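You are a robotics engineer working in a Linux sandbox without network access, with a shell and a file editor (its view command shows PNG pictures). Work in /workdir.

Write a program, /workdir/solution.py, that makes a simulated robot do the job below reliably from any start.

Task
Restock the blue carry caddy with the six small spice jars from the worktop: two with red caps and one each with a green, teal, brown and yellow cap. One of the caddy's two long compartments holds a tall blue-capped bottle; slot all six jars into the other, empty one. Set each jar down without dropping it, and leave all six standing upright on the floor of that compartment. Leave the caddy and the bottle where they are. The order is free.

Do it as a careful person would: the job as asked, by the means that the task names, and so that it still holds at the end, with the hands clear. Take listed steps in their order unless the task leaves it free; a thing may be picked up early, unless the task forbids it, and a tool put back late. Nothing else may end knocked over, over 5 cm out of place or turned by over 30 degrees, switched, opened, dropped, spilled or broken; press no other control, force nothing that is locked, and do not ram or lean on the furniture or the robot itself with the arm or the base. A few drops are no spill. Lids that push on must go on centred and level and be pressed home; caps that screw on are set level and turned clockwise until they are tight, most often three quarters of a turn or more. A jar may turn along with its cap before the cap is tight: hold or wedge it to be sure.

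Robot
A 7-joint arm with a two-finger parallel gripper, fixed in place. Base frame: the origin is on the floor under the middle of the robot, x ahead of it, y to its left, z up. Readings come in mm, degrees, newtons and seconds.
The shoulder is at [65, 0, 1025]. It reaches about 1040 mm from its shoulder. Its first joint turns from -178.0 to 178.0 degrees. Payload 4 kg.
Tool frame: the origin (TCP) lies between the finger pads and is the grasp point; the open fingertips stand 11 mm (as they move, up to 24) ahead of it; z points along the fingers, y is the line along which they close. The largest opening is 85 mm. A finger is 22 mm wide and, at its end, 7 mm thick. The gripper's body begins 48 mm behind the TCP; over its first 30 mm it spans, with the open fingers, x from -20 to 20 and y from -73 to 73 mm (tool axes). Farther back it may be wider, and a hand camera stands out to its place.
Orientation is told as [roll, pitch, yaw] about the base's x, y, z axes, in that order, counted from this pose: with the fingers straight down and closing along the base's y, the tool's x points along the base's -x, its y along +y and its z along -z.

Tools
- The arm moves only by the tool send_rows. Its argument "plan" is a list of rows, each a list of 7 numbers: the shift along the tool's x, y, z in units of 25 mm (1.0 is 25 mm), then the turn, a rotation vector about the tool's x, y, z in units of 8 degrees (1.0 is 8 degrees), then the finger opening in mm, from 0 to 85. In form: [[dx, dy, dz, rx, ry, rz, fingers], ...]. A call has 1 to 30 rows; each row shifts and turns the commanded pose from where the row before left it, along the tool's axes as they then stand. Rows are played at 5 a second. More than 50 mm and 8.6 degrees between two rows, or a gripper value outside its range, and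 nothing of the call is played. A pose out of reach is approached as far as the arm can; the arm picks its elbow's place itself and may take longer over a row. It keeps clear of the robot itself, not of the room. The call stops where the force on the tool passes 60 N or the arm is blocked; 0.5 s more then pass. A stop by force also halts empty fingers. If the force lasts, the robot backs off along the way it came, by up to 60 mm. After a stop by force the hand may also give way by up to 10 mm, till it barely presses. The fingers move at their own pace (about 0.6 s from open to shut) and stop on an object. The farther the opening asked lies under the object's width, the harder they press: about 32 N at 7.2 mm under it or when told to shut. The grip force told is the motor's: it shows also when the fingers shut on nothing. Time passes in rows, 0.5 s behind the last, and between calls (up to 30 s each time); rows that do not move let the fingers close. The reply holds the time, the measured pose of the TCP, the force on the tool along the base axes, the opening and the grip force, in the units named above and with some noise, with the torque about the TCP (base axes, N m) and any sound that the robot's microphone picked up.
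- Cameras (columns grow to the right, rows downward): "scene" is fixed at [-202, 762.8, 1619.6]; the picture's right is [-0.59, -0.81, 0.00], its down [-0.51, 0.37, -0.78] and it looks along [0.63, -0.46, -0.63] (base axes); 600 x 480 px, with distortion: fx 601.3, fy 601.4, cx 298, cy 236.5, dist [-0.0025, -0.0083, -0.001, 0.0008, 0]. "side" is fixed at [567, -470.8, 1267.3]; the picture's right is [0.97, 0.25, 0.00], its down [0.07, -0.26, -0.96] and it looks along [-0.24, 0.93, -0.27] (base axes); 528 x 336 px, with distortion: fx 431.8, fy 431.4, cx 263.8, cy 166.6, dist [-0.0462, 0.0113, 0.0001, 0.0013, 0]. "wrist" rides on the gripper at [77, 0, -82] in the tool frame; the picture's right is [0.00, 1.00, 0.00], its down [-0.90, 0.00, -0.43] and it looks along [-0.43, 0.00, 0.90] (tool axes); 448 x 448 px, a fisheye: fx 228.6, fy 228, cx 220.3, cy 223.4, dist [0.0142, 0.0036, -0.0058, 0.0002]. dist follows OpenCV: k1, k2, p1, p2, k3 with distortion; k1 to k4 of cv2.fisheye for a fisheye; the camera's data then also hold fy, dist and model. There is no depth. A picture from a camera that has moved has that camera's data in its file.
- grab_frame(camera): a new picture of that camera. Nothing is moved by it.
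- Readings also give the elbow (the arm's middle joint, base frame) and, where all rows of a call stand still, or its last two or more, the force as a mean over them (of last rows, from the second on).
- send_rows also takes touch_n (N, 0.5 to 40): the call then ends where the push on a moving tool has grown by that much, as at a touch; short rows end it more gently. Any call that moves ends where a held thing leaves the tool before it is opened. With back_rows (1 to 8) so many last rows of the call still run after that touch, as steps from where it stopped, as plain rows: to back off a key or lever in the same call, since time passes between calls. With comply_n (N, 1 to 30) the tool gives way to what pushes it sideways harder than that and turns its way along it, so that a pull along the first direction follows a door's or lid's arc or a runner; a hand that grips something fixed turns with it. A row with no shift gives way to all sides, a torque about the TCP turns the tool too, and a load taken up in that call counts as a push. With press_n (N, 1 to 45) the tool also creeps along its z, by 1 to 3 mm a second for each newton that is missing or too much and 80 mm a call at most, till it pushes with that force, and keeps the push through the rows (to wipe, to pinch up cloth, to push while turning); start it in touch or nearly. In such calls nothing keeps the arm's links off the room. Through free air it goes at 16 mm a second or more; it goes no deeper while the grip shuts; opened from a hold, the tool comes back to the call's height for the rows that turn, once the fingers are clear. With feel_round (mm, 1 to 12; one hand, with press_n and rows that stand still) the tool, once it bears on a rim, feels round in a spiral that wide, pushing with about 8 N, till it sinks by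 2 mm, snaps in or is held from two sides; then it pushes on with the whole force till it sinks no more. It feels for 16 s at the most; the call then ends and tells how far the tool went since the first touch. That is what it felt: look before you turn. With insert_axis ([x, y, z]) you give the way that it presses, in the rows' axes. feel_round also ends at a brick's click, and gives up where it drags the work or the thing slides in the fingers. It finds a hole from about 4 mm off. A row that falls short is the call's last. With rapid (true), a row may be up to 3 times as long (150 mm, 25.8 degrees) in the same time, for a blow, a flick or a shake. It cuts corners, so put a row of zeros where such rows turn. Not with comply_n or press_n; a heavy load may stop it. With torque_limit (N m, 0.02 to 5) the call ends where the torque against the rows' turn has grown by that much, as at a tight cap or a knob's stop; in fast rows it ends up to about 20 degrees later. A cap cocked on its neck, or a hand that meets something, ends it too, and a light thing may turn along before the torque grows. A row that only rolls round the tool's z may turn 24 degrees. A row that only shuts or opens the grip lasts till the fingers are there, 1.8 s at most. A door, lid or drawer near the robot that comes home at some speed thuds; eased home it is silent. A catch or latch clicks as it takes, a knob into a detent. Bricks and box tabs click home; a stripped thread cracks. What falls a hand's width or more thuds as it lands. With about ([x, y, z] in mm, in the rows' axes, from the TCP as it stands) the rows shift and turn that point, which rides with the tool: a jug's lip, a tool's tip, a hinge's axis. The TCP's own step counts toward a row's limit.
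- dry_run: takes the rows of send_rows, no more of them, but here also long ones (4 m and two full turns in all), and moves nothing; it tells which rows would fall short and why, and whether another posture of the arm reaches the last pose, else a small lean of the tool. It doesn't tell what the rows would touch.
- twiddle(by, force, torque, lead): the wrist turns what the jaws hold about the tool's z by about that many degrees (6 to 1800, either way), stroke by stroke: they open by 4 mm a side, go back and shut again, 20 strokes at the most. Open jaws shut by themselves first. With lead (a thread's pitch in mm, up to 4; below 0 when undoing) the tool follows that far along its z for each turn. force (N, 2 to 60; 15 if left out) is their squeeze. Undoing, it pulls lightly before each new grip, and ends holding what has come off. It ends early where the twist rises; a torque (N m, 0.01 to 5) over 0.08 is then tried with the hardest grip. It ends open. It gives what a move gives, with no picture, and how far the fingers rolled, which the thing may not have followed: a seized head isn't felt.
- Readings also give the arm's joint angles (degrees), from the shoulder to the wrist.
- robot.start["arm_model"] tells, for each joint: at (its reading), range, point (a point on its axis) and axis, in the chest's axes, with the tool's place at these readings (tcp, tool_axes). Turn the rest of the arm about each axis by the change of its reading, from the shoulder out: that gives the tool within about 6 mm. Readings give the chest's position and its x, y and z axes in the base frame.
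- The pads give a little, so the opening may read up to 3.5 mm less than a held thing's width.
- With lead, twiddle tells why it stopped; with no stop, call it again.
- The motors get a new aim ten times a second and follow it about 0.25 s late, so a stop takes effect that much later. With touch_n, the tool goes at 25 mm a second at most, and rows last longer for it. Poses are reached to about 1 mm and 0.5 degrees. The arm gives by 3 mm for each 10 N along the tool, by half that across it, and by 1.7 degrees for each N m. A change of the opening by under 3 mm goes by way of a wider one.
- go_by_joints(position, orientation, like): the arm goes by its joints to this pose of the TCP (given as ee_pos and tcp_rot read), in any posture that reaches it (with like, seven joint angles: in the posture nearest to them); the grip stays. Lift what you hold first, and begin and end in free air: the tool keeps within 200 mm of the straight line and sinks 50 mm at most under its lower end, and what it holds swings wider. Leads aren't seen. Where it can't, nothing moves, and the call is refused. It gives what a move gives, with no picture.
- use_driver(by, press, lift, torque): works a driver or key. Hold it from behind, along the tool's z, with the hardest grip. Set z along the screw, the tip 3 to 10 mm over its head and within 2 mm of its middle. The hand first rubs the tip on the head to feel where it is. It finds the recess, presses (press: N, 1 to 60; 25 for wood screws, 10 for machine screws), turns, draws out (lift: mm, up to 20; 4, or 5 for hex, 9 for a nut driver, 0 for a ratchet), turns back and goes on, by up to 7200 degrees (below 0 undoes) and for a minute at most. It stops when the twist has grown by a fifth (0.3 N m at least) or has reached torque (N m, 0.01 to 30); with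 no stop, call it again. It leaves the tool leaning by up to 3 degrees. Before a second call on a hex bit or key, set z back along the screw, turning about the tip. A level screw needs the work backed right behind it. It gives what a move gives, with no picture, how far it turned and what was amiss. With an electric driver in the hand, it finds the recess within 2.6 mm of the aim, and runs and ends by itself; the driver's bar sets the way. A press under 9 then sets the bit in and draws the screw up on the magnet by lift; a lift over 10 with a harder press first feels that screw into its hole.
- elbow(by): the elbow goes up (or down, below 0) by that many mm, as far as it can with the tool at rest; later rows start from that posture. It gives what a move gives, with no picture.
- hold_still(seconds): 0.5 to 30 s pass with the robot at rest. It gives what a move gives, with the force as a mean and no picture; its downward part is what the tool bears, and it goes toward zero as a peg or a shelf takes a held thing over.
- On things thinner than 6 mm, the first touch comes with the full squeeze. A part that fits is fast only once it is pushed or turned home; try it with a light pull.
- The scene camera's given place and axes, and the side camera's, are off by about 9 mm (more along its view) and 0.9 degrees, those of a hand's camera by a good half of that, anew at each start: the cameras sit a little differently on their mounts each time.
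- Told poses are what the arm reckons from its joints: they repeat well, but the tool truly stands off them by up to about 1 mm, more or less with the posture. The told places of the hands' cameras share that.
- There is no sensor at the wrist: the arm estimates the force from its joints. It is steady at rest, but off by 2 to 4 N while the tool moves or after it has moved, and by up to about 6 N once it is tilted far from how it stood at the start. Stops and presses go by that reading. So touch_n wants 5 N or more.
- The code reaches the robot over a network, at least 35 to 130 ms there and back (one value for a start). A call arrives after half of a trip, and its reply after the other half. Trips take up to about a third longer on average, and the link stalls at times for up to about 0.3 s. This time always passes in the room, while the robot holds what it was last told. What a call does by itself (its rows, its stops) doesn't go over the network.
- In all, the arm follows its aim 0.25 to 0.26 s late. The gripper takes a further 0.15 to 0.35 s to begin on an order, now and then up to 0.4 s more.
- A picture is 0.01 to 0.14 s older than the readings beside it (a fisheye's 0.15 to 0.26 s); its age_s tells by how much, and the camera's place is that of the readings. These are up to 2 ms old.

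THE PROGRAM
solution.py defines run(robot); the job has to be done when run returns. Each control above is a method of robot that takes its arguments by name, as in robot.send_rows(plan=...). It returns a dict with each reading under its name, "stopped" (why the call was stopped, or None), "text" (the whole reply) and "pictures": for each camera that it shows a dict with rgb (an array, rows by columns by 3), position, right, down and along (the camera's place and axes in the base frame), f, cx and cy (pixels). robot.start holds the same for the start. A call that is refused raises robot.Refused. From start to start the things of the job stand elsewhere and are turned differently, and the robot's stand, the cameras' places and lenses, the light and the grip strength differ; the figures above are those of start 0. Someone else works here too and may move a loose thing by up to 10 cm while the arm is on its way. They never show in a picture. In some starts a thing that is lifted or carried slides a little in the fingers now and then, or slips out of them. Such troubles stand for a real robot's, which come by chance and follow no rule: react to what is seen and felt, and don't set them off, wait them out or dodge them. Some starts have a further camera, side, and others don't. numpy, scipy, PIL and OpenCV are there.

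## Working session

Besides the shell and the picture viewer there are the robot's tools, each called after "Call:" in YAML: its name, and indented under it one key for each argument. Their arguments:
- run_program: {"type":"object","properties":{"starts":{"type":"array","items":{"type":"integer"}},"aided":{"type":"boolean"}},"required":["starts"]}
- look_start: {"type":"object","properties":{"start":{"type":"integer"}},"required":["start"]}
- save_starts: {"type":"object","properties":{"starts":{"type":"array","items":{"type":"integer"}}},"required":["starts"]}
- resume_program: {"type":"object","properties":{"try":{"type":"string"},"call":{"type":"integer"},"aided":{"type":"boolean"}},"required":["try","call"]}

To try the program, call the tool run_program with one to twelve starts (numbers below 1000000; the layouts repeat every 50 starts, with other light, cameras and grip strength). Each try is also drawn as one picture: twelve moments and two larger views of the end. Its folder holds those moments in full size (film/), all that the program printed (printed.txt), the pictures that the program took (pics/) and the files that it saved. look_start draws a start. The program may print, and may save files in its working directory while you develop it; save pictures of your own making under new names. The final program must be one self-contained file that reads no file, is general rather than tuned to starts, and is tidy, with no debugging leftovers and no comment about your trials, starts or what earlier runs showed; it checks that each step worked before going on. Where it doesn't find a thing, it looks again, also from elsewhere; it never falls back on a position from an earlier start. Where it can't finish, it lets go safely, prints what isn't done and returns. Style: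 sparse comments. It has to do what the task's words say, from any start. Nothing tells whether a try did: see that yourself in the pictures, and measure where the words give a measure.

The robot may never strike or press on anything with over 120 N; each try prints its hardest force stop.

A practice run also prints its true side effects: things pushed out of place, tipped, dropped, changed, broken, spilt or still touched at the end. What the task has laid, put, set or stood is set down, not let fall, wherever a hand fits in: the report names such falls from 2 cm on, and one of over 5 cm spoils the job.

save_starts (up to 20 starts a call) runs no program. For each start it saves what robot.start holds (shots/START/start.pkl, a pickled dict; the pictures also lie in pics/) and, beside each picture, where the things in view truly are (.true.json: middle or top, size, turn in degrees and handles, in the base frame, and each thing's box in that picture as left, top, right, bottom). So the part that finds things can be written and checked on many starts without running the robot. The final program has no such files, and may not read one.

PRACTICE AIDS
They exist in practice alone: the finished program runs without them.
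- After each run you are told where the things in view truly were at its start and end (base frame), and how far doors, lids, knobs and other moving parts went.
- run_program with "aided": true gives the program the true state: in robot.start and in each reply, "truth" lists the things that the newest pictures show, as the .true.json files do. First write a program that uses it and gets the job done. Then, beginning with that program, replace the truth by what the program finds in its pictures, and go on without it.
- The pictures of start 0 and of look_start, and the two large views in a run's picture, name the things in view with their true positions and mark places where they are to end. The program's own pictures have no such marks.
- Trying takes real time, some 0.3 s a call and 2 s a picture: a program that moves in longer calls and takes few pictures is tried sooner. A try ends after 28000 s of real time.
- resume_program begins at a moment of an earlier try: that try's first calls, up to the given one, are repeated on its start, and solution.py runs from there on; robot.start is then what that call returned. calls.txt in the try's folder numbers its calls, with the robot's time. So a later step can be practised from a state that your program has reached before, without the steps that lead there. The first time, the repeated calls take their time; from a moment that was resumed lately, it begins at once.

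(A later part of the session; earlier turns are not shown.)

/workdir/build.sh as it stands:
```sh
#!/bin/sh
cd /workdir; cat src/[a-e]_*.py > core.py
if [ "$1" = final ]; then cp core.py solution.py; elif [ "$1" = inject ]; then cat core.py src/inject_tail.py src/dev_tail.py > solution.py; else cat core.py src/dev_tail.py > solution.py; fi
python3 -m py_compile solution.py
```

```bash
cd /workdir && cat src/e_job.py src/inject_tail.py src/dev_tail.py
```

```text
# ---------------------------------------------------------------- the job

PATIENCE = 5  # surveys in a row without progress before the job is given up
# azimuth off the jars' middle, hand twist, lean, radius
LOOKOUTS = [(8, 55, 20, 460), (8, 80, 20, 540), (-8, -55, 20, 460), (-8, -80, 20, 540), (0, 0, 0, 430),
            (25, 0, 20, 560), (-10, 0, 25, 580), (-35, 0, 10, 480), (-70, 0, 10, 480)]


class Job:
    def __init__(self, robot):
        self.arm = Arm(robot)
        self.worktop = USUAL_WORKTOP
        self.caddy = None
        self.loose, self.placed = [], []
        self.load = None  # the held jar, in the tool frame
        self.middle = None  # azimuth of the loose jars
        self.vacated = []  # where jars were taken from the worktop
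        self.snags = []  # grips on the way to which the hand met something

    def others(self, jar=None):
        return [j for j in self.loose + self.placed if j is not jar]

    def spot_of(self, point):
        return tuple(self.caddy.local(point)[:2])

    def in_caddy(self, jar):
        return outside(self.caddy.local(jar.top), RIM) < 0

    def stowed(self, jar):
        return jar.standing and room_at(self.spot_of(jar.top), []) > -5

    # getting about

    def lookout(self, azimuth, twist=0, lean=10, radius=480, height=300):
        """A pose to look down from, drawn in until the arm reaches it with a bent elbow."""
        position = BASE * [1, 1, 0] + radius * heading(azimuth) + (self.worktop + height) * UP
        axes = hand_axes(azimuth + twist, lean)
        while posture(position, axes)[1] < 28:
            position -= 5 * heading(azimuth)
        return position, axes

    def over(self, point, twist=0):
        radius = np.clip(apart(point, BASE) - 20, 530, 610)
        return self.lookout(azimuth_of(point - BASE), twist, 25 + abs(twist) / 6, radius, 335)

    def beside(self, point, twist):
        radius = np.clip(apart(point, BASE), 420, 680)
        return self.lookout(azimuth_of(point - BASE), twist, np.interp(radius, (540, 680), (10, 30)), radius, 285)

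    def room(self, pose):
        position, axes = pose
        points = hand_points(RELEASE if self.load else WIDE)
        if self.load:
            points = np.vstack([points, self.load.top - JAR_H * self.load.axis + JAR_R * ring(self.load.axis, 12)])
        return gap_around(position + points @ axes.T, self.caddy, self.others())

    def route(self, pose):
        """The swing to a pose above the things: direct if that is clear, else up, level across and down."""
        start = self.arm.pose
        routes = [swing(start, pose)]
        if self.caddy is None:
            return routes[0]
        for extra in (0, 30, 60, 100):
            up, over = ((np.r_[p[:2], max(start[0][2], pose[0][2]) + extra], a) for p, a in (start, pose))
            route = swing(start, up, 4) + swing(up, over) + swing(over, pose, 4)
            if min(posture(*step)[1] for step in route) > 10:
                routes.append(route)
        enough = min(AMPLE, self.room(start), self.room(pose)) - 1
        gaps = [min(enough, *map(self.room, route)) for route in routes]
        if max(gaps) < min(enough, 0):
            raise FellShort("there is no free way")
        return routes[int(np.argmax(gaps))]

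    def travel(self, pose):
        speed = 30.0 if self.load else 42.0
        try:
            self.arm.follow(self.route(pose), speed)
        except FellShort:
            self.unwind()
            self.arm.follow(self.route(pose), speed)

    def unwind(self):
        """Go up, and then by the joints into an easy posture."""
        position, axes = self.arm.pose
        self.arm.rise(self.worktop + (350 if self.load else 300))
        lean = min(lean_of(axes), 45) if self.load else 15
        azimuth = np.clip(azimuth_of(position - BASE), 30, 60)
        self.arm.by_joints(self.lookout(azimuth, 0, lean, 440 + 4 * lean, 350 if self.load else 320))

    def view_from(self, pose):
        self.travel(pose)
        return self.arm.look()

    # finding things

    def find_caddy(self):
        """The caddy, and the views taken for it."""
        guess, views = self.caddy, []
        if guess is None:
            guess = rough_caddy([View(self.arm.robot.start["pictures"]["scene"])], self.worktop)
            self.unwind()
            views.append(self.arm.look())
            for azimuth in (0, 70, -45, -90):
                guess = rough_caddy(views, self.worktop) or guess
                if guess:
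                    break
                views.append(self.view_from(self.lookout(azimuth, height=330)))
            else:
                raise Trouble("the caddy was not found")
        above = []
        for twist in (-35, 35, 0, -70, 70):
            above.append(self.view_from(self.over(guess.origin, twist)))
            guess = rough_caddy(above + views * (len(above) < 2), self.worktop) or guess
            if len(above) > 1:
                caddy = fit(above, guess, LEVEL, UP, (12, 6, 3))
                if caddy.support > 0.2:
                    return self.turned_like_known(caddy) if self.caddy else face_empty_side(caddy, above), views + above
        raise Trouble("the caddy was not found")

    def turned_like_known(self, caddy):
        return Caddy(caddy.origin, caddy.axes * np.sign((caddy.axes * self.caddy.axes).sum(1))[:, None], caddy.support)

    def find_jars(self, views, caddy, fewest):
        """Look from ever more places, `fewest` at least, until all jars are found beyond doubt."""
        def sight(view):
            return standing_jars(view, self.worktop + JAR_H, view.eye, 450)

        def look(pose):
            with suppress(FellShort):
                views.append(self.view_from(pose))
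                sightings.extend(sight(views[-1]))

        sightings = [jar for view in views for jar in sight(view)]
        if self.middle is None:
            clear = [jar.top for jar in sightings if jar.support > 0.85 and apart(jar.top, BASE) < REACH]
            self.middle = azimuth_of(np.mean(clear + [caddy.world([0, 350, 0])], 0) - BASE)
        poses = [self.over(caddy.origin)] * bool(self.placed)
        poses += [self.lookout(self.middle + off, twist, lean, radius, 290) for off, twist, lean, radius in LOOKOUTS]
        for count, pose in enumerate(poses, 1):
            look(pose)
            sure = likeliest(agreed(views, sightings), 0.28)
            missing = missing_colours(sure)
            if count >= fewest and not missing:
                return sure

        leads = [(jar.support - 0.65, jar) for jar in sightings if jar.colour in missing]
        leads += lying_jars(views, self.worktop, set(missing))
        visited = list(sure)
        for _, lead in sorted(leads, key=lambda pair: -pair[0]):
            if (len(visited) < len(sure) + len(missing) + 2 and apart(lead.top, BASE) < REACH
                    and all(apart(lead.top, jar.top) > 35 for jar in visited)):
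                visited.append(lead)
                look(self.beside(lead.top, -60))
                look(self.beside(lead.top, 60))
        return likeliest([*agreed(views, sightings), *lying_jars(views, self.worktop, set(missing))], 0.23)

    def survey(self):
        """Find the caddy and the jars afresh; the first time, calibrate the hand camera on them."""
        first = self.caddy is None
        caddy, views = self.find_caddy()
        if not first:
            self.caddy = caddy
        jars = self.find_jars(views, caddy, 5 if first else 1)
        if first:
            jars, self.caddy = calibrate(views, self.arm.mount, jars, caddy)
            self.worktop = self.caddy.origin[2]
        jars = [fit(views, jar.moved(FLOOR_H * UP), LEVEL) if self.in_caddy(jar) else jar for jar in jars]
        self.placed = [jar for jar in jars if self.stowed(jar)]
        self.loose = [jar for jar in jars if not self.stowed(jar)]

    def track(self, view, jar):
        """Update a jar's place from a view; False if it does not show there or nearby."""
        found = fit([view], jar, LEVEL, () if jar.standing else UP, (6, 3, 2) if jar.standing else (12, 6, 3, 2))
        if not confirmed(view, found):
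            nearby = standing_jars(view, jar.top[2], jar.top, 140, [jar.colour]) if jar.standing else []
            nearby = [j for j in nearby if j.support > 0.75 and confirmed(view, j)
                      and all(apart(j.top, other.top) > 30 for other in self.others(jar))]
            if not nearby:
                return False
            found = max(nearby, key=lambda j: j.support)
        jar.top, jar.axis = found.top, found.axis
        return True

    def follow_caddy(self):
        """Find the caddy again from above; its jars have gone along with it."""
        self.unwind()
        caddy = self.find_caddy()[0]
        for jar in self.placed:
            jar.top = caddy.world(self.caddy.local(jar.top))
        self.caddy = caddy

    def load_slid(self, view):
        """Check that the jar is still held, and follow it if it has slid in the fingers."""
        if not self.arm.holding:
            raise Trouble(f"the {self.load.colour} jar has slipped out")
        position, axes = self.arm.pose
        view = View(view.picture, view.mount)
        jar = Jar(self.load.colour, position + axes @ self.load.top, axes @ self.load.axis)
        seen = held_cap(view, jar, axes[:, 1])
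        if seen is None or np.linalg.norm((seen.top - jar.top) @ axes * [1, 0, 1]) < 4.5:
            return False
        self.load.top = (seen.top - position) @ axes * [1, 0, 1]
        return True

    # handling jars

    def take(self, jar, grip):
        """Home in on a jar, grip it at the pose `grip()` and lift it; False if it has moved, to plan anew."""
        arm, planned = self.arm, jar.top
        position, axes = grip()
        arm.opening = WIDE
        view = self.view_from((position + CARRY * UP, axes))
        if not self.track(view, jar):
            view = self.view_from(self.beside(jar.top, 60))
            if not self.track(view, jar):
                raise Trouble(f"the {jar.colour} jar is not in sight")
            self.travel((position + CARRY * UP, axes))
        for other in self.others(jar):
            if apart(other.top, jar.top) < 220 and support(view, other)[1] > 36:
                self.track(view, other)
        position, axes = grip()
        if apart(planned, jar.top) > 15 or clearance(position, axes, WIDE, self.caddy, self.others(jar)) < 1:
            return False

        if jar.standing:
            arm.follow([(position + 45 * UP, axes)])
        elif not arm.feel((position + 45 * UP, axes), 5.0, 9.0):
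            self.snags.append((position, axes))
            raise Trouble("the hand met something")
        view, planned = arm.look(), jar.top
        if not (self.track(view, jar) or jar.fill(view) > 0.6) or apart(planned, jar.top) > 10:
            raise Trouble(f"the {jar.colour} jar has moved")
        position, axes = grip()
        arm.play(arm.rows([(position + 35 * UP, axes)], 10.0, False))
        if not arm.feel((position, axes), 5.0, 9.0) and not arm.near((position, axes), 3):
            self.snags.append((position, axes))
            raise Trouble("the hand met something")
        arm.fingers(0)
        if not arm.holding:
            arm.fingers(WIDE)
            raise Trouble(f"the grip missed the {jar.colour} jar")
        position, axes = arm.pose
        self.load = Jar(jar.colour, (jar.top - position) @ axes * [1, 0, 1], jar.axis @ axes)
        self.loose.remove(jar)
        if jar.standing and not self.in_caddy(jar):
            self.vacated.append(jar.top)
        aside = from_under_rim(self.caddy, jar)
        if aside.any():
            arm.follow([(position + 2 * UP, axes), (position + 2 * UP + aside, axes)], 5.0)
        arm.follow([(position + aside + CARRY * UP, axes)], 25.0)
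        return True

    def carrying(self, top, axes):
        """The pose that holds the jar at carrying height over its place."""
        return top * [1, 1, 0] + (self.worktop + CARRY + JAR_H) * UP - axes @ self.load.top, axes

    def release(self, jar):
        """Open and rise. If the jar has slid, the loosened fingers first sink past the cap's lower edge."""
        arm = self.arm
        position, axes = arm.pose
        slid = position[2] - grip_pose(jar.top, 0, lean_of(axes))[0][2]
        on_cap = arm.reply["opening"] < 2 * CAP_R + 2
        if on_cap and slid > 1.5:
            arm.fingers(2 * JAR_R)
            arm.feel((position - (slid + 1) * UP, axes), 2.5, 6.0)
        arm.fingers(RELEASE if on_cap else RELEASE + 5)
        arm.rise(position[2] + CARRY - FLOOR_H)

    def set_down(self, top, axes, axis=UP):
        """Lower the jar until it bears on the ground under `top`, let go and rise; returns the jar."""
        arm = self.arm
        arm.feel((top - axes @ self.load.top + 30 * UP, axes), 5.0, 9.0)
        last = np.inf
        for _ in range(3):
            touched = not arm.feel((top - axes @ self.load.top - 22 * UP, axes), 2.5, 6.0)
            height = arm.pose[0][2]
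            if not arm.holding or height > (top - axes @ self.load.top)[2] + 4:
                self.load_slid(arm.look())
            allowed = 20 if abs(height - last) < 1.5 else 6  # an early touch that repeats: the jar has slid
            if touched and height < (top - axes @ self.load.top)[2] + allowed:
                jar, self.load = Jar(self.load.colour, top, axis), None
                self.release(jar)
                return jar
            last = height
            arm.rise(height + 8)
        raise Trouble(f"the {self.load.colour} jar did not come to stand")

    def parking(self, lean, below, jars):
        """The best free place on the worktop for a jar held `below` its top: worth, place and azimuth."""
        options = [(-np.inf, None, None)]
        for top in self.vacated:
            if gap_around(np.array([top - 10 * UP, top - 80 * UP]), self.caddy, jars) > JAR_R + 15:
                grips = best_grips(top - (below - under_top(lean)) * UP, RELEASE, self.caddy, jars, [lean])
                options += [(worth, top, azimuth) for worth, azimuth in grips.values()]
        return max(options, key=lambda option: option[0])

    def park(self):
        """Stand the held jar on the worktop."""
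        lean = np.degrees(np.arctan2(self.load.axis[0], -self.load.axis[2]))
        _, top, azimuth = self.parking(lean, (self.load.top - GRIP_DEPTH * UP) @ self.load.axis, self.others())
        if top is None:
            raise Trouble("there is no place to stand the jar")
        axes = hand_axes(azimuth, lean)
        self.vacated = [place for place in self.vacated if place is not top]
        self.travel(self.carrying(top, axes))
        self.loose.append(self.set_down(top, axes))

    def stand_up(self, jar):
        """Stand a fallen jar on the worktop, or lay it so that this can be done; False if it can't be gripped."""
        others = self.others(jar)
        parks = {lean: self.parking(lean, BODY_GRIP, others)[0] for lean in RIGHTING_LEANS}

        def worth(lying, lean):
            return grip_worth(*lying_grip_pose(lying, lean), WIDE, self.caddy, others, self.snags)

        def righting(lying):
            return max((min(worth(lying, lean), parks[lean]) - 0.02 * abs(lean), lean) for lean in parks)

        best, lean = righting(jar)
        laid = None
        if not np.isfinite(best):
            amid = np.mean(self.vacated + [j.top for j in self.loose], 0)
            for place in lying_places(self.vacated, self.caddy, others):
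                option = max((min(worth(jar, turning), worth(place, turning)), turning) for turning in TURNING_LEANS)
                value = option[0] + righting(place)[0] - 0.03 * apart(place.top, amid)
                if value > best:
                    best, lean, laid = value, option[1], place
        if np.isfinite(best) and self.take(jar, lambda: lying_grip_pose(jar, lean)):
            if laid:
                position, axes = lying_grip_pose(laid, lean)
                self.travel((position + CARRY * UP, axes))
                self.loose.append(self.set_down(laid.top, axes, laid.axis))
            else:
                self.park()
        return np.isfinite(best)

    def choose(self):
        """The next jar with its hand azimuth and lean, and its place in the caddy; None if there is none."""
        jars = [jar for jar in self.loose if jar.standing]
        picks = [best_grips(jar.top, WIDE, self.caddy, self.others(jar), snags=self.snags) for jar in jars]
        blocked = [self.spot_of(point) for jar in self.loose for point in footprint(jar)]
        best = None
        for spot in spots_to_try([self.spot_of(jar.top) for jar in self.placed], blocked) if any(picks) else ():
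            puts = best_grips(self.caddy.world([*spot, FLOOR_H + JAR_H]), RELEASE, self.caddy, self.others())
            for jar, pick in zip(jars, picks):
                for lean in pick.keys() & puts.keys():
                    worth = min(pick[lean][0], puts[lean][0])
                    score = worth + 0.1 * puts[lean][0] + 0.005 * apart(jar.top, BASE) - 0.01 * lean
                    if best is None or score > best[0]:
                        best = score, worth, jar, pick[lean][1], lean, spot
            if best and best[1] > 4:
                break
        return best and best[2:]

    def put(self, spot, lean):
        """Carry the jar to its place in the caddy, looking before the rim and again over the place."""
        arm, over_place, followed = self.arm, False, False
        for _ in range(5):
            top = self.caddy.world([*spot, FLOOR_H + JAR_H])
            grips = best_grips(top, RELEASE, self.caddy, self.others(), [lean])
            if not grips:
                raise Trouble("there is no room for the hand in the caddy")
            pose = self.carrying(top, hand_axes(grips[lean][1], lean))
            if over_place:
                self.travel(pose)
            else:
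                short = [step for step in self.route(pose) if outside(self.caddy.local(step[0]), RIM) > 40]
                if short:
                    self.travel(short[-1])
            view = arm.look()
            slid = self.load_slid(view)
            if not followed and support(view, self.caddy, 2)[0] < (0.65 if over_place else 0.45):
                self.follow_caddy()
                followed = True
            elif over_place and not slid:
                jar = self.set_down(top, pose[1])
                self.placed.append(jar)
                if not (self.track(arm.look(), jar) and self.stowed(jar)):
                    raise Trouble(f"the {jar.colour} jar is not seen standing in its place")
                return
            over_place = True
        raise Trouble("the jar keeps sliding in the fingers")

    def step(self):
        """Deal with one jar; False if none can be dealt with."""
        if any(self.stand_up(jar) for jar in list(self.loose) if not jar.standing):
            return True
        choice = self.choose()
        if choice:
            jar, azimuth, lean, spot = choice
            if self.take(jar, lambda: grip_pose(jar.top, azimuth, lean)):
                self.put(spot, lean)
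        return bool(choice)

    def clear_hand(self):
        """Get the hand empty and above the things."""
        arm = self.arm
        if not arm.holding:
            self.load = None
        arm.rise(self.worktop + CARRY + JAR_H + 10)
        if self.load:
            self.park()
        arm.fingers(WIDE)

    def let_go(self):
        """Last resort: lower a jar that is still held until it touches, and open there."""
        arm = self.arm
        if arm.holding:
            position, axes = arm.pose
            if not arm.feel((np.r_[position[:2], self.worktop + JAR_R], axes), 2.5, 6.0):
                arm.fingers(RELEASE)
        arm.rise(self.worktop + 300)

    def work(self):
        most = fruitless = 0
        while fruitless < PATIENCE:
            try:
                if self.caddy:
                    self.clear_hand()
                self.survey()
                if not missing_colours(self.placed):
                    return True
                for _ in range(20):
                    if not (self.loose and self.step()):
                        break
            except Trouble as trouble:
                print(f"{trouble}; looking again")
            fruitless = 0 if len(self.placed) > most else fruitless + 1
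            most = max(most, len(self.placed))
        return False


def run(robot):
    job = Job(robot)
    if job.work():
        print("All six jars stand in the caddy.")
        return
    try:
        job.let_go()
    except Trouble as trouble:
        print(trouble)
    missing = missing_colours(job.placed)
    print(f"Not done: the jars with these caps are not in the caddy: {', '.join(missing)}." if missing
          else "All six jars were set in the caddy, but the last look did not confirm it.")


MODES = ["topple", "topple", "drop_lift", "drop_swing", "moved", "slide", "caddy"]
_take, _put, _survey, _step = Job.take, Job.put, Job.survey, Job.step
_state = {}


def _setup(job):
    if not _state:
        rng = np.random.default_rng(int(job.arm.robot.start["pictures"]["scene"]["rgb"].astype(np.int64).sum()))
        order = list(rng.permutation(MODES)[:3])
        _state.update(rng=rng, plan=dict(zip(sorted(rng.permutation(7)[:3]), order)), n=-1)
        print("INJECT", {int(k): str(v) for k, v in _state["plan"].items()})


def _let_fall(arm, rows):
    rows = [list(r) for r in rows]
    for r in rows[-3:]:
        r[6] = 62.0
    arm.reply = arm.robot.send_rows(plan=rows[-30:])
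    arm.reply = arm.robot.send_rows(plan=[[0.0] * 6 + [62.0]] * 5)
    arm.rise(1170)
    arm.reply = arm.robot.send_rows(plan=[[0.0] * 7])


def step(self):
    _setup(self)
    _state["n"] += 1
    _state["mode"] = _state["plan"].get(_state["n"])
    rng = _state["rng"]
    if _state["mode"] == "moved":
        for jar in self.loose:
            for _ in range(20):
                top = jar.top + rng.uniform(30, 100) * heading(rng.uniform(0, 360))
                if rng.random() < 0.5 and gap_around(np.array([top - 10 * UP]), self.caddy, self.others(jar)) > 45:
                    jar.top = top
                    break
    return _step(self)


def take(self, jar, grip):
    if _state["mode"] == "slide" and jar.standing:
        up = _state["rng"].uniform(5, 16)
        ok = _take(self, jar, lambda: (grip()[0] + up * UP, grip()[1]))
        if ok:
            self.load.top = self.load.top + up * self.load.axis
            print("  injected slide", round(up, 1))
        return ok
    return _take(self, jar, grip)


def put(self, spot, lean):
    arm, rng, mode = self.arm, _state["rng"], _state["mode"]
    position, axes = arm.pose
    if mode == "topple":
        for _ in range(50):
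            az = azimuth_of(position - BASE) + rng.uniform(-110, 110)
            tilt = rng.choice([-38, 38])
            a = hand_axes(az, lean + tilt)
            p = position * [1, 1, 0] + (self.worktop + 108) * UP
            if -30 < lean + tilt < 60 and strain(p, a) < 8 and strain(p + CARRY * UP, a) < 8 and self.room((p, a)) > 15:
                arm.follow(swing(arm.pose, (p + CARRY * UP, a)), 30.0)
                arm.feel((p, a), 5.0, 8.0)
                _let_fall(arm, arm.still(3))
                break
    elif mode == "drop_lift":
        _let_fall(arm, arm.still(3))
    elif mode == "drop_swing":
        top = self.caddy.world([*spot, FLOOR_H + JAR_H])
        pose = self.carrying(top, hand_axes(best_grips(top, RELEASE, self.caddy, self.others(), [lean])[lean][1], lean))
        _let_fall(arm, arm.rows(self.route(pose)[:int(rng.integers(3, 7))], 30.0, False))
    elif mode == "caddy":
        old = self.caddy
        self.caddy = old.moved(rng.uniform(20, 60) * heading(rng.uniform(0, 360)), rng.uniform(-8, 8) * UP)
        for jar in self.placed:
            jar.top = self.caddy.world(old.local(jar.top))
    return _put(self, spot, lean)


def survey(self):
    _survey(self)
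    print("  survey @", len(self.arm.robot.log), round(self.worktop - 910, 1), "placed", len(self.placed),
          [(j.colour, j.top.round().astype(int).tolist(), round(azimuth_of(j.axis))) for j in self.loose if not j.standing], len(self.loose))


Job.take, Job.put, Job.survey, Job.step = take, put, survey, step


_run = run


class _Rec:
    def __init__(self, robot):
        self.r, self.start, self.Refused, self.log = robot, robot.start, robot.Refused, [("start", {}, robot.start)]

    def __getattr__(self, name):
        def call(**kw):
            out = getattr(self.r, name)(**kw)
            self.log.append((name, kw, out))
            if name != "grab_frame":
                odd = [l for l in out["text"].split("\n") if l.split(":")[0] not in out and not l.startswith("joints allow")]
                if odd:
                    with open("odd.txt", "a") as f:
                        print(len(self.log) - 1, name, out["ee_pos"], out["opening"], odd, file=f)
            return out
        return call


def run(robot):
    import pickle, traceback
    rec = _Rec(robot)
    try:
        _run(rec)
    except Exception:
        print("CRASH", traceback.format_exc())
    pickle.dump(rec.log, open("log.pkl", "wb"))
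```

```bash
cd /workdir && ./build.sh inject
```

```text
(no output)
```

Call:
run_program:
  starts: [157,106,132,134,169,102]
  aided: true

```text
start 157: the program ran to its end; ended at 710 s after 271 calls; force stops 0; side effects: spice tipped; spice was dropped, not set down; picture: runs/025_start157/film.png
truly, at the start (base frame, mm): spice jar middle [384.0, 211.0, 960.0], turned -132.0 degrees; spice jar middle [577.0, 348.0, 960.0], turned -103.0 degrees; spice jar middle [433.0, 333.0, 960.0], turned 115.0 degrees; spice jar middle [537.0, 261.0, 960.0], turned -179.0 degrees; spice jar middle [296.0, 443.0, 960.0], turned 97.0 degrees; spice jar middle [221.0, 551.0, 960.0], turned 39.0 degrees; lid middle [384.0, 211.0, 1004.0], turned -132.0 degrees; lid middle [433.0, 333.0, 1004.0], turned 114.0 degrees; lid middle [537.0, 261.0, 1004.0], turned -179.0 degrees; lid middle [296.0, 443.0, 1004.0], turned 97.0 degrees; lid middle [577.0, 348.0, 1004.0], turned -103.0 degrees; lid middle [727.0, 121.0, 1141.0], turned -45.0 degrees; carry caddy middle [686.0, 163.0, 1015.0], turned 45.0 degrees; grind nut of the pepper mill middle [606.0, 394.0, 941.0], turned to 135.0 degrees (shut 0.0, open 270.0); vinegar bottle middle [727.0, 121.0, 1030.0], turned -45.0 degrees; lid middle [221.0, 551.0, 1004.0], turned 39.0 degrees
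truly, at the end (base frame, mm): spice jar middle [384.0, 211.0, 960.0], turned -132.0 degrees; spice jar middle [740.0, 283.0, 964.0], turned -145.0 degrees; spice jar middle [425.0, 336.0, 960.0], turned 111.0 degrees; spice jar middle [511.0, 318.0, 932.0], turned -137.0 degrees; spice jar middle [296.0, 443.0, 960.0], turned 97.0 degrees; spice jar middle [693.0, 245.0, 964.0], turned -36.0 degrees; lid middle [425.0, 336.0, 1004.0], turned 111.0 degrees; lid middle [384.0, 211.0, 1004.0], turned -132.0 degrees; lid middle [480.0, 350.0, 932.0], turned -137.0 degrees; lid middle [296.0, 443.0, 1004.0], turned 97.0 degrees; grind nut of the pepper mill middle [606.0, 394.0, 941.0], turned to 135.0 degrees (shut 0.0, open 270.0); lid middle [693.0, 245.0, 1008.0], turned -36.0 degrees; head of the pepper mill middle [630.0, 417.0, 941.0], turned to -0.0 degrees (shut 0.0, open 360.0); lid middle [740.0, 283.0, 1008.0], turned -145.0 degrees; lid middle [727.0, 121.0, 1141.0], turned -45.0 degrees; carry caddy middle [686.0, 163.0, 1015.0], turned 45.0 degrees
truly, parts that move: grind nut of the pepper mill turns from 0 (shut) to 270 (open) degrees: 135 at the start, 135 to 135 on the way, 135 at the end; head of the pepper mill turns from 0 (shut) to 360 (open) degrees: -0 at the start, -0 to -0 on the way, -0 at the end; base unit drawer slides from 0 (shut) to 475 (open) mm: 0 at the start, 0 to 0 on the way, 0 at the end
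  survey @ 19 -0.3 placed 0 [] 6
INJECT {1: 'topple', 2: 'drop_swing', 4: 'caddy'}
the brown jar has slipped out; looking again
  survey @ 103 -0.3 placed 2 [('brown', [475, 357, 931], 134)] 4
the brown jar is not in sight; looking again
  survey @ 144 -0.3 placed 2 [('brown', [475, 357, 931], 134)] 4
the brown jar is not in sight; looking again
  survey @ 185 -0.3 placed 2 [('brown', [475, 357, 931], 133)] 4
the brown jar is not in sight; looking again
  survey @ 226 -0.3 placed 2 [('brown', [475, 356, 931], 133)] 4
the brown jar is not in sight; looking again
  survey @ 267 -0.3 placed 2 [('brown', [475, 356, 931], 134)] 4
the brown jar is not in sight; looking again
Not done: the jars with these caps are not in the caddy: red, teal, brown, yellow.

start 106: the program ran to its end; ended at 430 s after 204 calls; force stops 0; side effects: none; picture: runs/025_start106/film.png
truly, at the start (base frame, mm): spice jar middle [329.0, 295.0, 960.0], turned -72.0 degrees; spice jar middle [373.0, 477.0, 960.0], turned -163.0 degrees; spice jar middle [295.0, 384.0, 960.0], turned -107.0 degrees; spice jar middle [228.0, 344.0, 960.0], turned -173.0 degrees; spice jar middle [225.0, 607.0, 960.0], turned -169.0 degrees; spice jar middle [163.0, 477.0, 960.0], turned 113.0 degrees; lid middle [228.0, 344.0, 1004.0], turned -173.0 degrees; lid middle [295.0, 384.0, 1004.0], turned -107.0 degrees; lid middle [163.0, 477.0, 1004.0], turned 113.0 degrees; lid middle [329.0, 295.0, 1004.0], turned -72.0 degrees; lid middle [373.0, 477.0, 1004.0], turned -163.0 degrees; lid middle [225.0, 607.0, 1004.0], turned -169.0 degrees; grind nut of the pepper mill middle [500.0, 429.0, 941.0], turned to 135.0 degrees (shut 0.0, open 270.0); head of the pepper mill middle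 [523.0, 453.0, 941.0], turned to -0.0 degrees (shut 0.0, open 360.0)
truly, at the end (base frame, mm): spice jar middle [490.0, 217.0, 964.0], turned 50.0 degrees; spice jar middle [586.0, 279.0, 964.0], turned 138.0 degrees; spice jar middle [491.0, 161.0, 964.0], turned 87.0 degrees; spice jar middle [438.0, 164.0, 964.0], turned 139.0 degrees; spice jar middle [634.0, 318.0, 964.0], turned 100.0 degrees; spice jar middle [553.0, 223.0, 964.0], turned -53.0 degrees; lid middle [621.0, 157.0, 1141.0], turned -45.0 degrees; lid middle [553.0, 223.0, 1008.0], turned -53.0 degrees; lid middle [490.0, 217.0, 1008.0], turned 50.0 degrees; lid middle [491.0, 161.0, 1008.0], turned 87.0 degrees; vinegar bottle middle [621.0, 157.0, 1030.0], turned -45.0 degrees; lid middle [586.0, 279.0, 1008.0], turned 138.0 degrees; lid middle [438.0, 164.0, 1008.0], turned 139.0 degrees; carry caddy middle [580.0, 198.0, 1015.0], turned 45.0 degrees; lid middle [634.0, 318.0, 1008.0], turned 100.0 degrees; grind nut of the pepper mill middle [500.0, 429.0, 941.0], turned to 135.0 degrees (shut 0.0, open 270.0)
truly, parts that move: grind nut of the pepper mill turns from 0 (shut) to 270 (open) degrees: 135 at the start, 135 to 135 on the way, 135 at the end; head of the pepper mill turns from 0 (shut) to 360 (open) degrees: -0 at the start, -0 to -0 on the way, -0 at the end; base unit drawer slides from 0 (shut) to 475 (open) mm: 0 at the start, 0 to 0 on the way, 0 at the end
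  survey @ 19 0.6 placed 0 [] 6
INJECT {1: 'topple', 4: 'topple', 5: 'drop_swing'}
the red jar has slipped out; looking again
  survey @ 137 0.6 placed 4 [('red', [387, 254, 932], -37)] 2
  survey @ 205 0.6 placed 6 [] 0
All six jars stand in the caddy.

start 132: the program ran to its end; ended at 454 s after 213 calls; force stops 0; side effects: none; picture: runs/025_start132/film.png
truly, at the start (base frame, mm): spice jar middle [438.0, 264.0, 960.0], turned 101.0 degrees; spice jar middle [346.0, 390.0, 960.0], turned 145.0 degrees; spice jar middle [465.0, 406.0, 960.0], turned 36.0 degrees; spice jar middle [353.0, 296.0, 960.0], turned -166.0 degrees; spice jar middle [136.0, 491.0, 960.0], turned -91.0 degrees; spice jar middle [251.0, 670.0, 960.0], turned -38.0 degrees; lid middle [353.0, 296.0, 1004.0], turned -166.0 degrees; lid middle [438.0, 264.0, 1004.0], turned 101.0 degrees; lid middle [346.0, 390.0, 1004.0], turned 145.0 degrees; lid middle [465.0, 406.0, 1004.0], turned 36.0 degrees; lid middle [136.0, 491.0, 1004.0], turned -91.0 degrees; grind nut of the pepper mill middle [606.0, 394.0, 941.0], turned to 135.0 degrees (shut 0.0, open 270.0); head of the pepper mill middle [629.0, 418.0, 941.0], turned to -0.0 degrees (shut 0.0, open 360.0); carry caddy middle [686.0, 163.0, 1015.0], turned 45.0 degrees; lid middle [727.0, 122.0, 1141.0], turned -45.0 degrees; vinegar bottle middle [727.0, 122.0, 1030.0], turned -45.0 degrees
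truly, at the end (base frame, mm): spice jar middle [596.0, 182.0, 964.0], turned -42.0 degrees; spice jar middle [597.0, 126.0, 964.0], turned -47.0 degrees; spice jar middle [690.0, 245.0, 964.0], turned -11.0 degrees; spice jar middle [543.0, 127.0, 964.0], turned 163.0 degrees; spice jar middle [660.0, 189.0, 964.0], turned 101.0 degrees; spice jar middle [739.0, 282.0, 964.0], turned -120.0 degrees; lid middle [727.0, 122.0, 1141.0], turned -45.0 degrees; lid middle [660.0, 189.0, 1008.0], turned 101.0 degrees; lid middle [597.0, 126.0, 1008.0], turned -47.0 degrees; lid middle [596.0, 182.0, 1008.0], turned -42.0 degrees; vinegar bottle middle [727.0, 122.0, 1030.0], turned -45.0 degrees; lid middle [690.0, 245.0, 1008.0], turned -11.0 degrees; lid middle [543.0, 127.0, 1008.0], turned 163.0 degrees; carry caddy middle [686.0, 163.0, 1015.0], turned 45.0 degrees; lid middle [739.0, 282.0, 1008.0], turned -120.0 degrees; grind nut of the pepper mill middle [606.0, 394.0, 941.0], turned to 135.0 degrees (shut 0.0, open 270.0)
truly, parts that move: grind nut of the pepper mill turns from 0 (shut) to 270 (open) degrees: 135 at the start, 135 to 135 on the way, 135 at the end; head of the pepper mill turns from 0 (shut) to 360 (open) degrees: -0 at the start, -0 to -0 on the way, -0 at the end; base unit drawer slides from 0 (shut) to 475 (open) mm: 0 at the start, 0 to 0 on the way, 0 at the end; second top base unit drawer slides from 0 (shut) to 475 (open) mm: 0 at the start, 0 to 0 on the way, 0 at the end
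  survey @ 19 -0.2 placed 0 [] 6
INJECT {2: 'slide', 3: 'topple', 4: 'drop_swing'}
  injected slide 13.1
the green jar has slipped out; looking again
  survey @ 118 -0.2 placed 3 [('green', [412, 417, 931], 31)] 3
  survey @ 214 -0.2 placed 6 [] 0
All six jars stand in the caddy.

start 134: the program ran to its end; ended at 276 s after 141 calls; force stops 0; side effects: none; picture: runs/025_start134/film.png
truly, at the start (base frame, mm): spice jar middle [334.0, 216.0, 960.0], turned 28.0 degrees; spice jar middle [504.0, 302.0, 960.0], turned -171.0 degrees; spice jar middle [191.0, 467.0, 960.0], turned -127.0 degrees; spice jar middle [409.0, 255.0, 960.0], turned -22.0 degrees; spice jar middle [302.0, 535.0, 960.0], turned 101.0 degrees; spice jar middle [134.0, 396.0, 960.0], turned -107.0 degrees; lid middle [334.0, 216.0, 1004.0], turned 28.0 degrees; lid middle [409.0, 255.0, 1004.0], turned -22.0 degrees; lid middle [134.0, 396.0, 1004.0], turned -107.0 degrees; lid middle [191.0, 467.0, 1004.0], turned -128.0 degrees; lid middle [504.0, 302.0, 1004.0], turned -172.0 degrees; lid middle [302.0, 535.0, 1004.0], turned 101.0 degrees; grind nut of the pepper mill middle [535.0, 394.0, 941.0], turned to 135.0 degrees (shut 0.0, open 270.0); head of the pepper mill middle [559.0, 417.0, 941.0], turned to -0.0 degrees (shut 0.0, open 360.0); carry caddy middle [615.0, 163.0, 1015.0], turned 45.0 degrees; lid middle [657.0, 121.0, 1141.0], turned -45.0 degrees
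truly, at the end (base frame, mm): spice jar middle [474.0, 128.0, 964.0], turned 7.0 degrees; spice jar middle [668.0, 283.0, 964.0], turned -143.0 degrees; spice jar middle [588.0, 188.0, 964.0], turned 73.0 degrees; spice jar middle [526.0, 126.0, 964.0], turned -35.0 degrees; spice jar middle [621.0, 244.0, 964.0], turned 37.0 degrees; spice jar middle [525.0, 181.0, 964.0], turned -90.0 degrees; lid middle [657.0, 121.0, 1141.0], turned -45.0 degrees; lid middle [588.0, 188.0, 1008.0], turned 73.0 degrees; lid middle [525.0, 181.0, 1008.0], turned -90.0 degrees; lid middle [526.0, 126.0, 1008.0], turned -35.0 degrees; vinegar bottle middle [657.0, 121.0, 1030.0], turned -45.0 degrees; lid middle [621.0, 244.0, 1008.0], turned 37.0 degrees; lid middle [474.0, 128.0, 1008.0], turned 7.0 degrees; carry caddy middle [615.0, 163.0, 1015.0], turned 45.0 degrees; lid middle [668.0, 283.0, 1008.0], turned -143.0 degrees; grind nut of the pepper mill middle [535.0, 394.0, 941.0], turned to 135.0 degrees (shut 0.0, open 270.0)
truly, parts that move: grind nut of the pepper mill turns from 0 (shut) to 270 (open) degrees: 135 at the start, 135 to 135 on the way, 135 at the end; head of the pepper mill turns from 0 (shut) to 360 (open) degrees: -0 at the start, -0 to -0 on the way, -0 at the end; base unit drawer slides from 0 (shut) to 475 (open) mm: 0 at the start, 0 to 0 on the way, 0 at the end
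  survey @ 19 0.7 placed 0 [] 6
INJECT {0: 'moved', 2: 'drop_swing', 3: 'slide'}
  injected slide 15.9
  survey @ 142 0.7 placed 6 [] 0
All six jars stand in the caddy.

start 169: the program ran to its end; ended at 427 s after 212 calls; force stops 0; side effects: none; picture: runs/025_start169/film.png
truly, at the start (base frame, mm): spice jar middle [290.0, 330.0, 960.0], turned -169.0 degrees; caddy top [609.0, 240.0, 914.0], turned 45.0 degrees; spice jar middle [488.0, 414.0, 960.0], turned -94.0 degrees; spice jar middle [207.0, 511.0, 960.0], turned 161.0 degrees; spice jar middle [347.0, 470.0, 960.0], turned 161.0 degrees; spice jar middle [212.0, 625.0, 960.0], turned -65.0 degrees; spice jar middle [381.0, 400.0, 960.0], turned -114.0 degrees; lid middle [290.0, 330.0, 1004.0], turned -169.0 degrees; lid middle [692.0, 157.0, 1141.0], turned -45.0 degrees; lid middle [381.0, 400.0, 1004.0], turned -114.0 degrees; carry caddy middle [650.0, 198.0, 1015.0], turned 45.0 degrees; vinegar bottle middle [692.0, 157.0, 1030.0], turned -45.0 degrees; lid middle [488.0, 414.0, 1004.0], turned -94.0 degrees; lid middle [347.0, 470.0, 1004.0], turned 161.0 degrees; grind nut of the pepper mill middle [571.0, 430.0, 941.0], turned to 135.0 degrees (shut 0.0, open 270.0)
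truly, at the end (base frame, mm): spice jar middle [506.0, 165.0, 964.0], turned -84.0 degrees; spice jar middle [656.0, 280.0, 964.0], turned -143.0 degrees; spice jar middle [563.0, 163.0, 964.0], turned 108.0 degrees; spice jar middle [623.0, 225.0, 964.0], turned 5.0 degrees; spice jar middle [704.0, 317.0, 964.0], turned -145.0 degrees; spice jar middle [560.0, 218.0, 964.0], turned -67.0 degrees; lid middle [692.0, 157.0, 1141.0], turned -45.0 degrees; lid middle [623.0, 225.0, 1008.0], turned 5.0 degrees; lid middle [563.0, 163.0, 1008.0], turned 108.0 degrees; lid middle [560.0, 218.0, 1008.0], turned -67.0 degrees; vinegar bottle middle [692.0, 157.0, 1030.0], turned -45.0 degrees; lid middle [656.0, 280.0, 1008.0], turned -143.0 degrees; lid middle [506.0, 165.0, 1008.0], turned -84.0 degrees; carry caddy middle [650.0, 198.0, 1015.0], turned 45.0 degrees; lid middle [704.0, 317.0, 1008.0], turned -145.0 degrees; grind nut of the pepper mill middle [571.0, 430.0, 941.0], turned to 135.0 degrees (shut 0.0, open 270.0)
truly, parts that move: grind nut of the pepper mill turns from 0 (shut) to 270 (open) degrees: 135 at the start, 135 to 135 on the way, 135 at the end; head of the pepper mill turns from 0 (shut) to 360 (open) degrees: -0 at the start, -0 to -0 on the way, -0 at the end; base unit drawer slides from 0 (shut) to 475 (open) mm: 0 at the start, 0 to 0 on the way, 0 at the end; second top base unit drawer slides from 0 (shut) to 475 (open) mm: 0 at the start, 0 to 0 on the way, 0 at the end
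  survey @ 19 -0.5 placed 0 [] 6
INJECT {0: 'caddy', 1: 'moved', 4: 'drop_swing'}
the teal jar has slipped out; looking again
  survey @ 111 -0.5 placed 2 [('teal', [391, 577, 931], 24)] 4
  survey @ 213 -0.5 placed 6 [] 0
All six jars stand in the caddy.

start 102: the program ran to its end; ended at 273 s after 135 calls; force stops 0; side effects: none; picture: runs/025_start102/film.png
truly, at the start (base frame, mm): spice jar middle [462.0, -16.0, 960.0], turned 99.0 degrees; spice jar middle [547.0, -48.0, 960.0], turned -42.0 degrees; spice jar middle [593.0, 333.0, 960.0], turned -175.0 degrees; spice jar middle [375.0, 152.0, 960.0], turned -65.0 degrees; spice jar middle [434.0, 327.0, 960.0], turned -159.0 degrees; spice jar middle [605.0, 418.0, 960.0], turned 166.0 degrees; lid middle [434.0, 327.0, 1004.0], turned -159.0 degrees; lid middle [375.0, 152.0, 1004.0], turned -65.0 degrees; lid middle [593.0, 333.0, 1004.0], turned -175.0 degrees; lid middle [605.0, 418.0, 1004.0], turned 166.0 degrees
truly, at the end (base frame, mm): spice jar middle [501.0, -193.0, 964.0], turned 153.0 degrees; spice jar middle [465.0, -233.0, 964.0], turned -74.0 degrees; spice jar middle [611.0, -218.0, 964.0], turned 102.0 degrees; spice jar middle [426.0, -193.0, 964.0], turned -119.0 degrees; spice jar middle [551.0, -234.0, 964.0], turned 29.0 degrees; spice jar middle [673.0, -223.0, 964.0], turned 41.0 degrees; lid middle [550.0, -329.0, 1141.0], turned -90.0 degrees; lid middle [551.0, -234.0, 1008.0], turned 29.0 degrees; lid middle [465.0, -233.0, 1008.0], turned -74.0 degrees; lid middle [501.0, -193.0, 1008.0], turned 153.0 degrees; vinegar bottle middle [550.0, -329.0, 1030.0], turned -90.0 degrees; lid middle [611.0, -218.0, 1008.0], turned 102.0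 degrees; lid middle [426.0, -193.0, 1008.0], turned -119.0 degrees; carry caddy middle [550.0, -270.0, 1015.0], turned 0.0 degrees; lid middle [673.0, -223.0, 1008.0], turned 41.0 degrees; grind nut of the pepper mill middle [657.0, -50.0, 941.0], turned to 135.0 degrees (shut 0.0, open 270.0)
truly, parts that move: grind nut of the pepper mill turns from 0 (shut) to 270 (open) degrees: 135 at the start, 135 to 135 on the way, 135 at the end; head of the pepper mill turns from 0 (shut) to 360 (open) degrees: -0 at the start, -0 to -0 on the way, -0 at the end; base unit drawer slides from 0 (shut) to 475 (open) mm: 0 at the start, 0 to 0 on the way, 0 at the end; top base unit drawer slides from 0 (shut) to 475 (open) mm: 0 at the start, 0 to 0 on the way, 0 at the end
  survey @ 19 -0.9 placed 0 [] 6
INJECT {3: 'moved', 4: 'slide', 5: 'drop_swing'}
  injected slide 8.5
  survey @ 136 -0.9 placed 6 [] 0
All six jars stand in the caddy.
```

```bash
cd /workdir && cat t30.py t42.py dv.py | head -80; python3 t30.py 025_start157 100 115
```

```text
from dv import *
import sys
log=loadlog(sys.argv[1]); a,b=int(sys.argv[2]),int(sys.argv[3])
for i,(n,kw,o) in list(enumerate(log))[a:b]:
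    if n in('grab_frame','start'): print(i,n); continue
    p,A=tool_pose(o)
    print(i,n,len(kw.get('plan',[])),np.round(p),'az',round(azimuth_of(p-BASE)),'r',round(apart(p,BASE)),'lean',round(lean_of(A)),np.round(posture(p,A)),np.round(o['joint angles']),o['stopped'])
from dv import *
import sys
log=loadlog(sys.argv[1]);ids=[int(a) for a in sys.argv[2:]]
V=views(log)
ims=[img([v for v in V if v.i>=i][0],1.0) for i in ids]
sheet(ims,3)
for i in ids:
    v=[v for v in V if v.i>=i][0]
    print(v.i,[(x['name'],x['centre']) for x in v.truth if 'centre' in x and x['centre'][2]<945 and x['name'] in('lid','spice jar')])
from core import *
import pickle
def loadlog(run): return pickle.load(open(f'/workdir/runs/{run}/log.pkl','rb'))
def views(log,mount=None):
    out=[];last=log[0][2]
    for i,(n,kw,o) in enumerate(log):
        if n=='grab_frame':
            if kw['camera']=='wrist':
                v=View(o['pictures']['wrist'],mount,last);v.reply=last;v.i=i;v.truth=o.get('truth');out.append(v)
        else: last=o
    return out
def sheet(ims,cols,name='v/a.png'):
    ims=list(ims)
    while len(ims)%cols: ims.append(np.zeros_like(ims[0]))
    cv2.imwrite(name,np.vstack([np.hstack(ims[i:i+cols]) for i in range(0,len(ims),cols)]))
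def img(v,s=1.,crop=None,label=True):
    im=v.picture['rgb'][:,:,::-1]
    if crop: im=im[crop[1]:crop[3],crop[0]:crop[2]]
    im=cv2.resize(im,None,fx=s,fy=s,interpolation=cv2.INTER_CUBIC if s>1 else cv2.INTER_AREA).copy()
    if label: cv2.putText(im,str(v.i),(3,16),0,.6,(0,0,255),2)
    return im
def truemount(log):
    V=views(log,np.zeros(6))[:6];m=V[0].mount
    T={}
    for v in V:
        for x in v.truth or []:
            if 'centre' in x: T[(x['name'],*x['centre'])]=x
    S=[j for v in V for j in standing_jars(v,1013,v.eye,450)]
    js=likeliest(list(agreed(V,S)),0.17);c=fit(V[1:3],rough_caddy(V[1:3],910),LEVEL,UP,(12,6,3))
    js,c=calibrate(V,m,js,face_empty_side(c,V[1:3]))
    return m,js,c
100 grab_frame
101 send_rows 22 [ 554.  382. 1195.] az 38 r 625 lean 30 [ 40.  29. 100.  74.] [ 17.  42. -26.  28. -10.  98.  60.] None
102 grab_frame
103 send_rows 12 [ 500.  330. 1086.] az 37 r 550 lean 0 [34. 51. 95. 96.] [ 27.  36. -23.  50.  14.  96.  89.] None
104 grab_frame
105 send_rows 10 [ 474.  357. 1194.] az 41 r 547 lean 11 [ 33.  34. 108.  66.] [ 28.  34. -20.  34.   2. 108.  57.] None
106 grab_frame
107 send_rows 1 [ 474.  357. 1195.] az 41 r 547 lean 11 [ 33.  34. 108.  66.] [ 28.  34. -20.  34.   2. 108.  57.] None
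108 send_rows 22 [ 650.  153. 1246.] az 15 r 610 lean 31 [ 28.  41.  89. -46.] [ 30.  28.  11.  42.  15.  88. -39.] None
109 grab_frame
110 send_rows 15 [ 651.  150. 1244.] az 14 r 610 lean 31 [28. 42. 88. 45.] [ -2.  28. -14.  41. -13.  87.  38.] None
111 grab_frame
112 send_rows 10 [ 650.  153. 1244.] az 15 r 610 lean 25 [27. 39. 89.  0.] [14. 27. -2. 39.  1. 89. -0.] None
113 grab_frame
114 send_rows 18 [ 338.  366. 1199.] az 53 r 460 lean 20 [13. 66. 92. 67.] [ 21.  16. -29.  66. -10.  90.  59.] None
```

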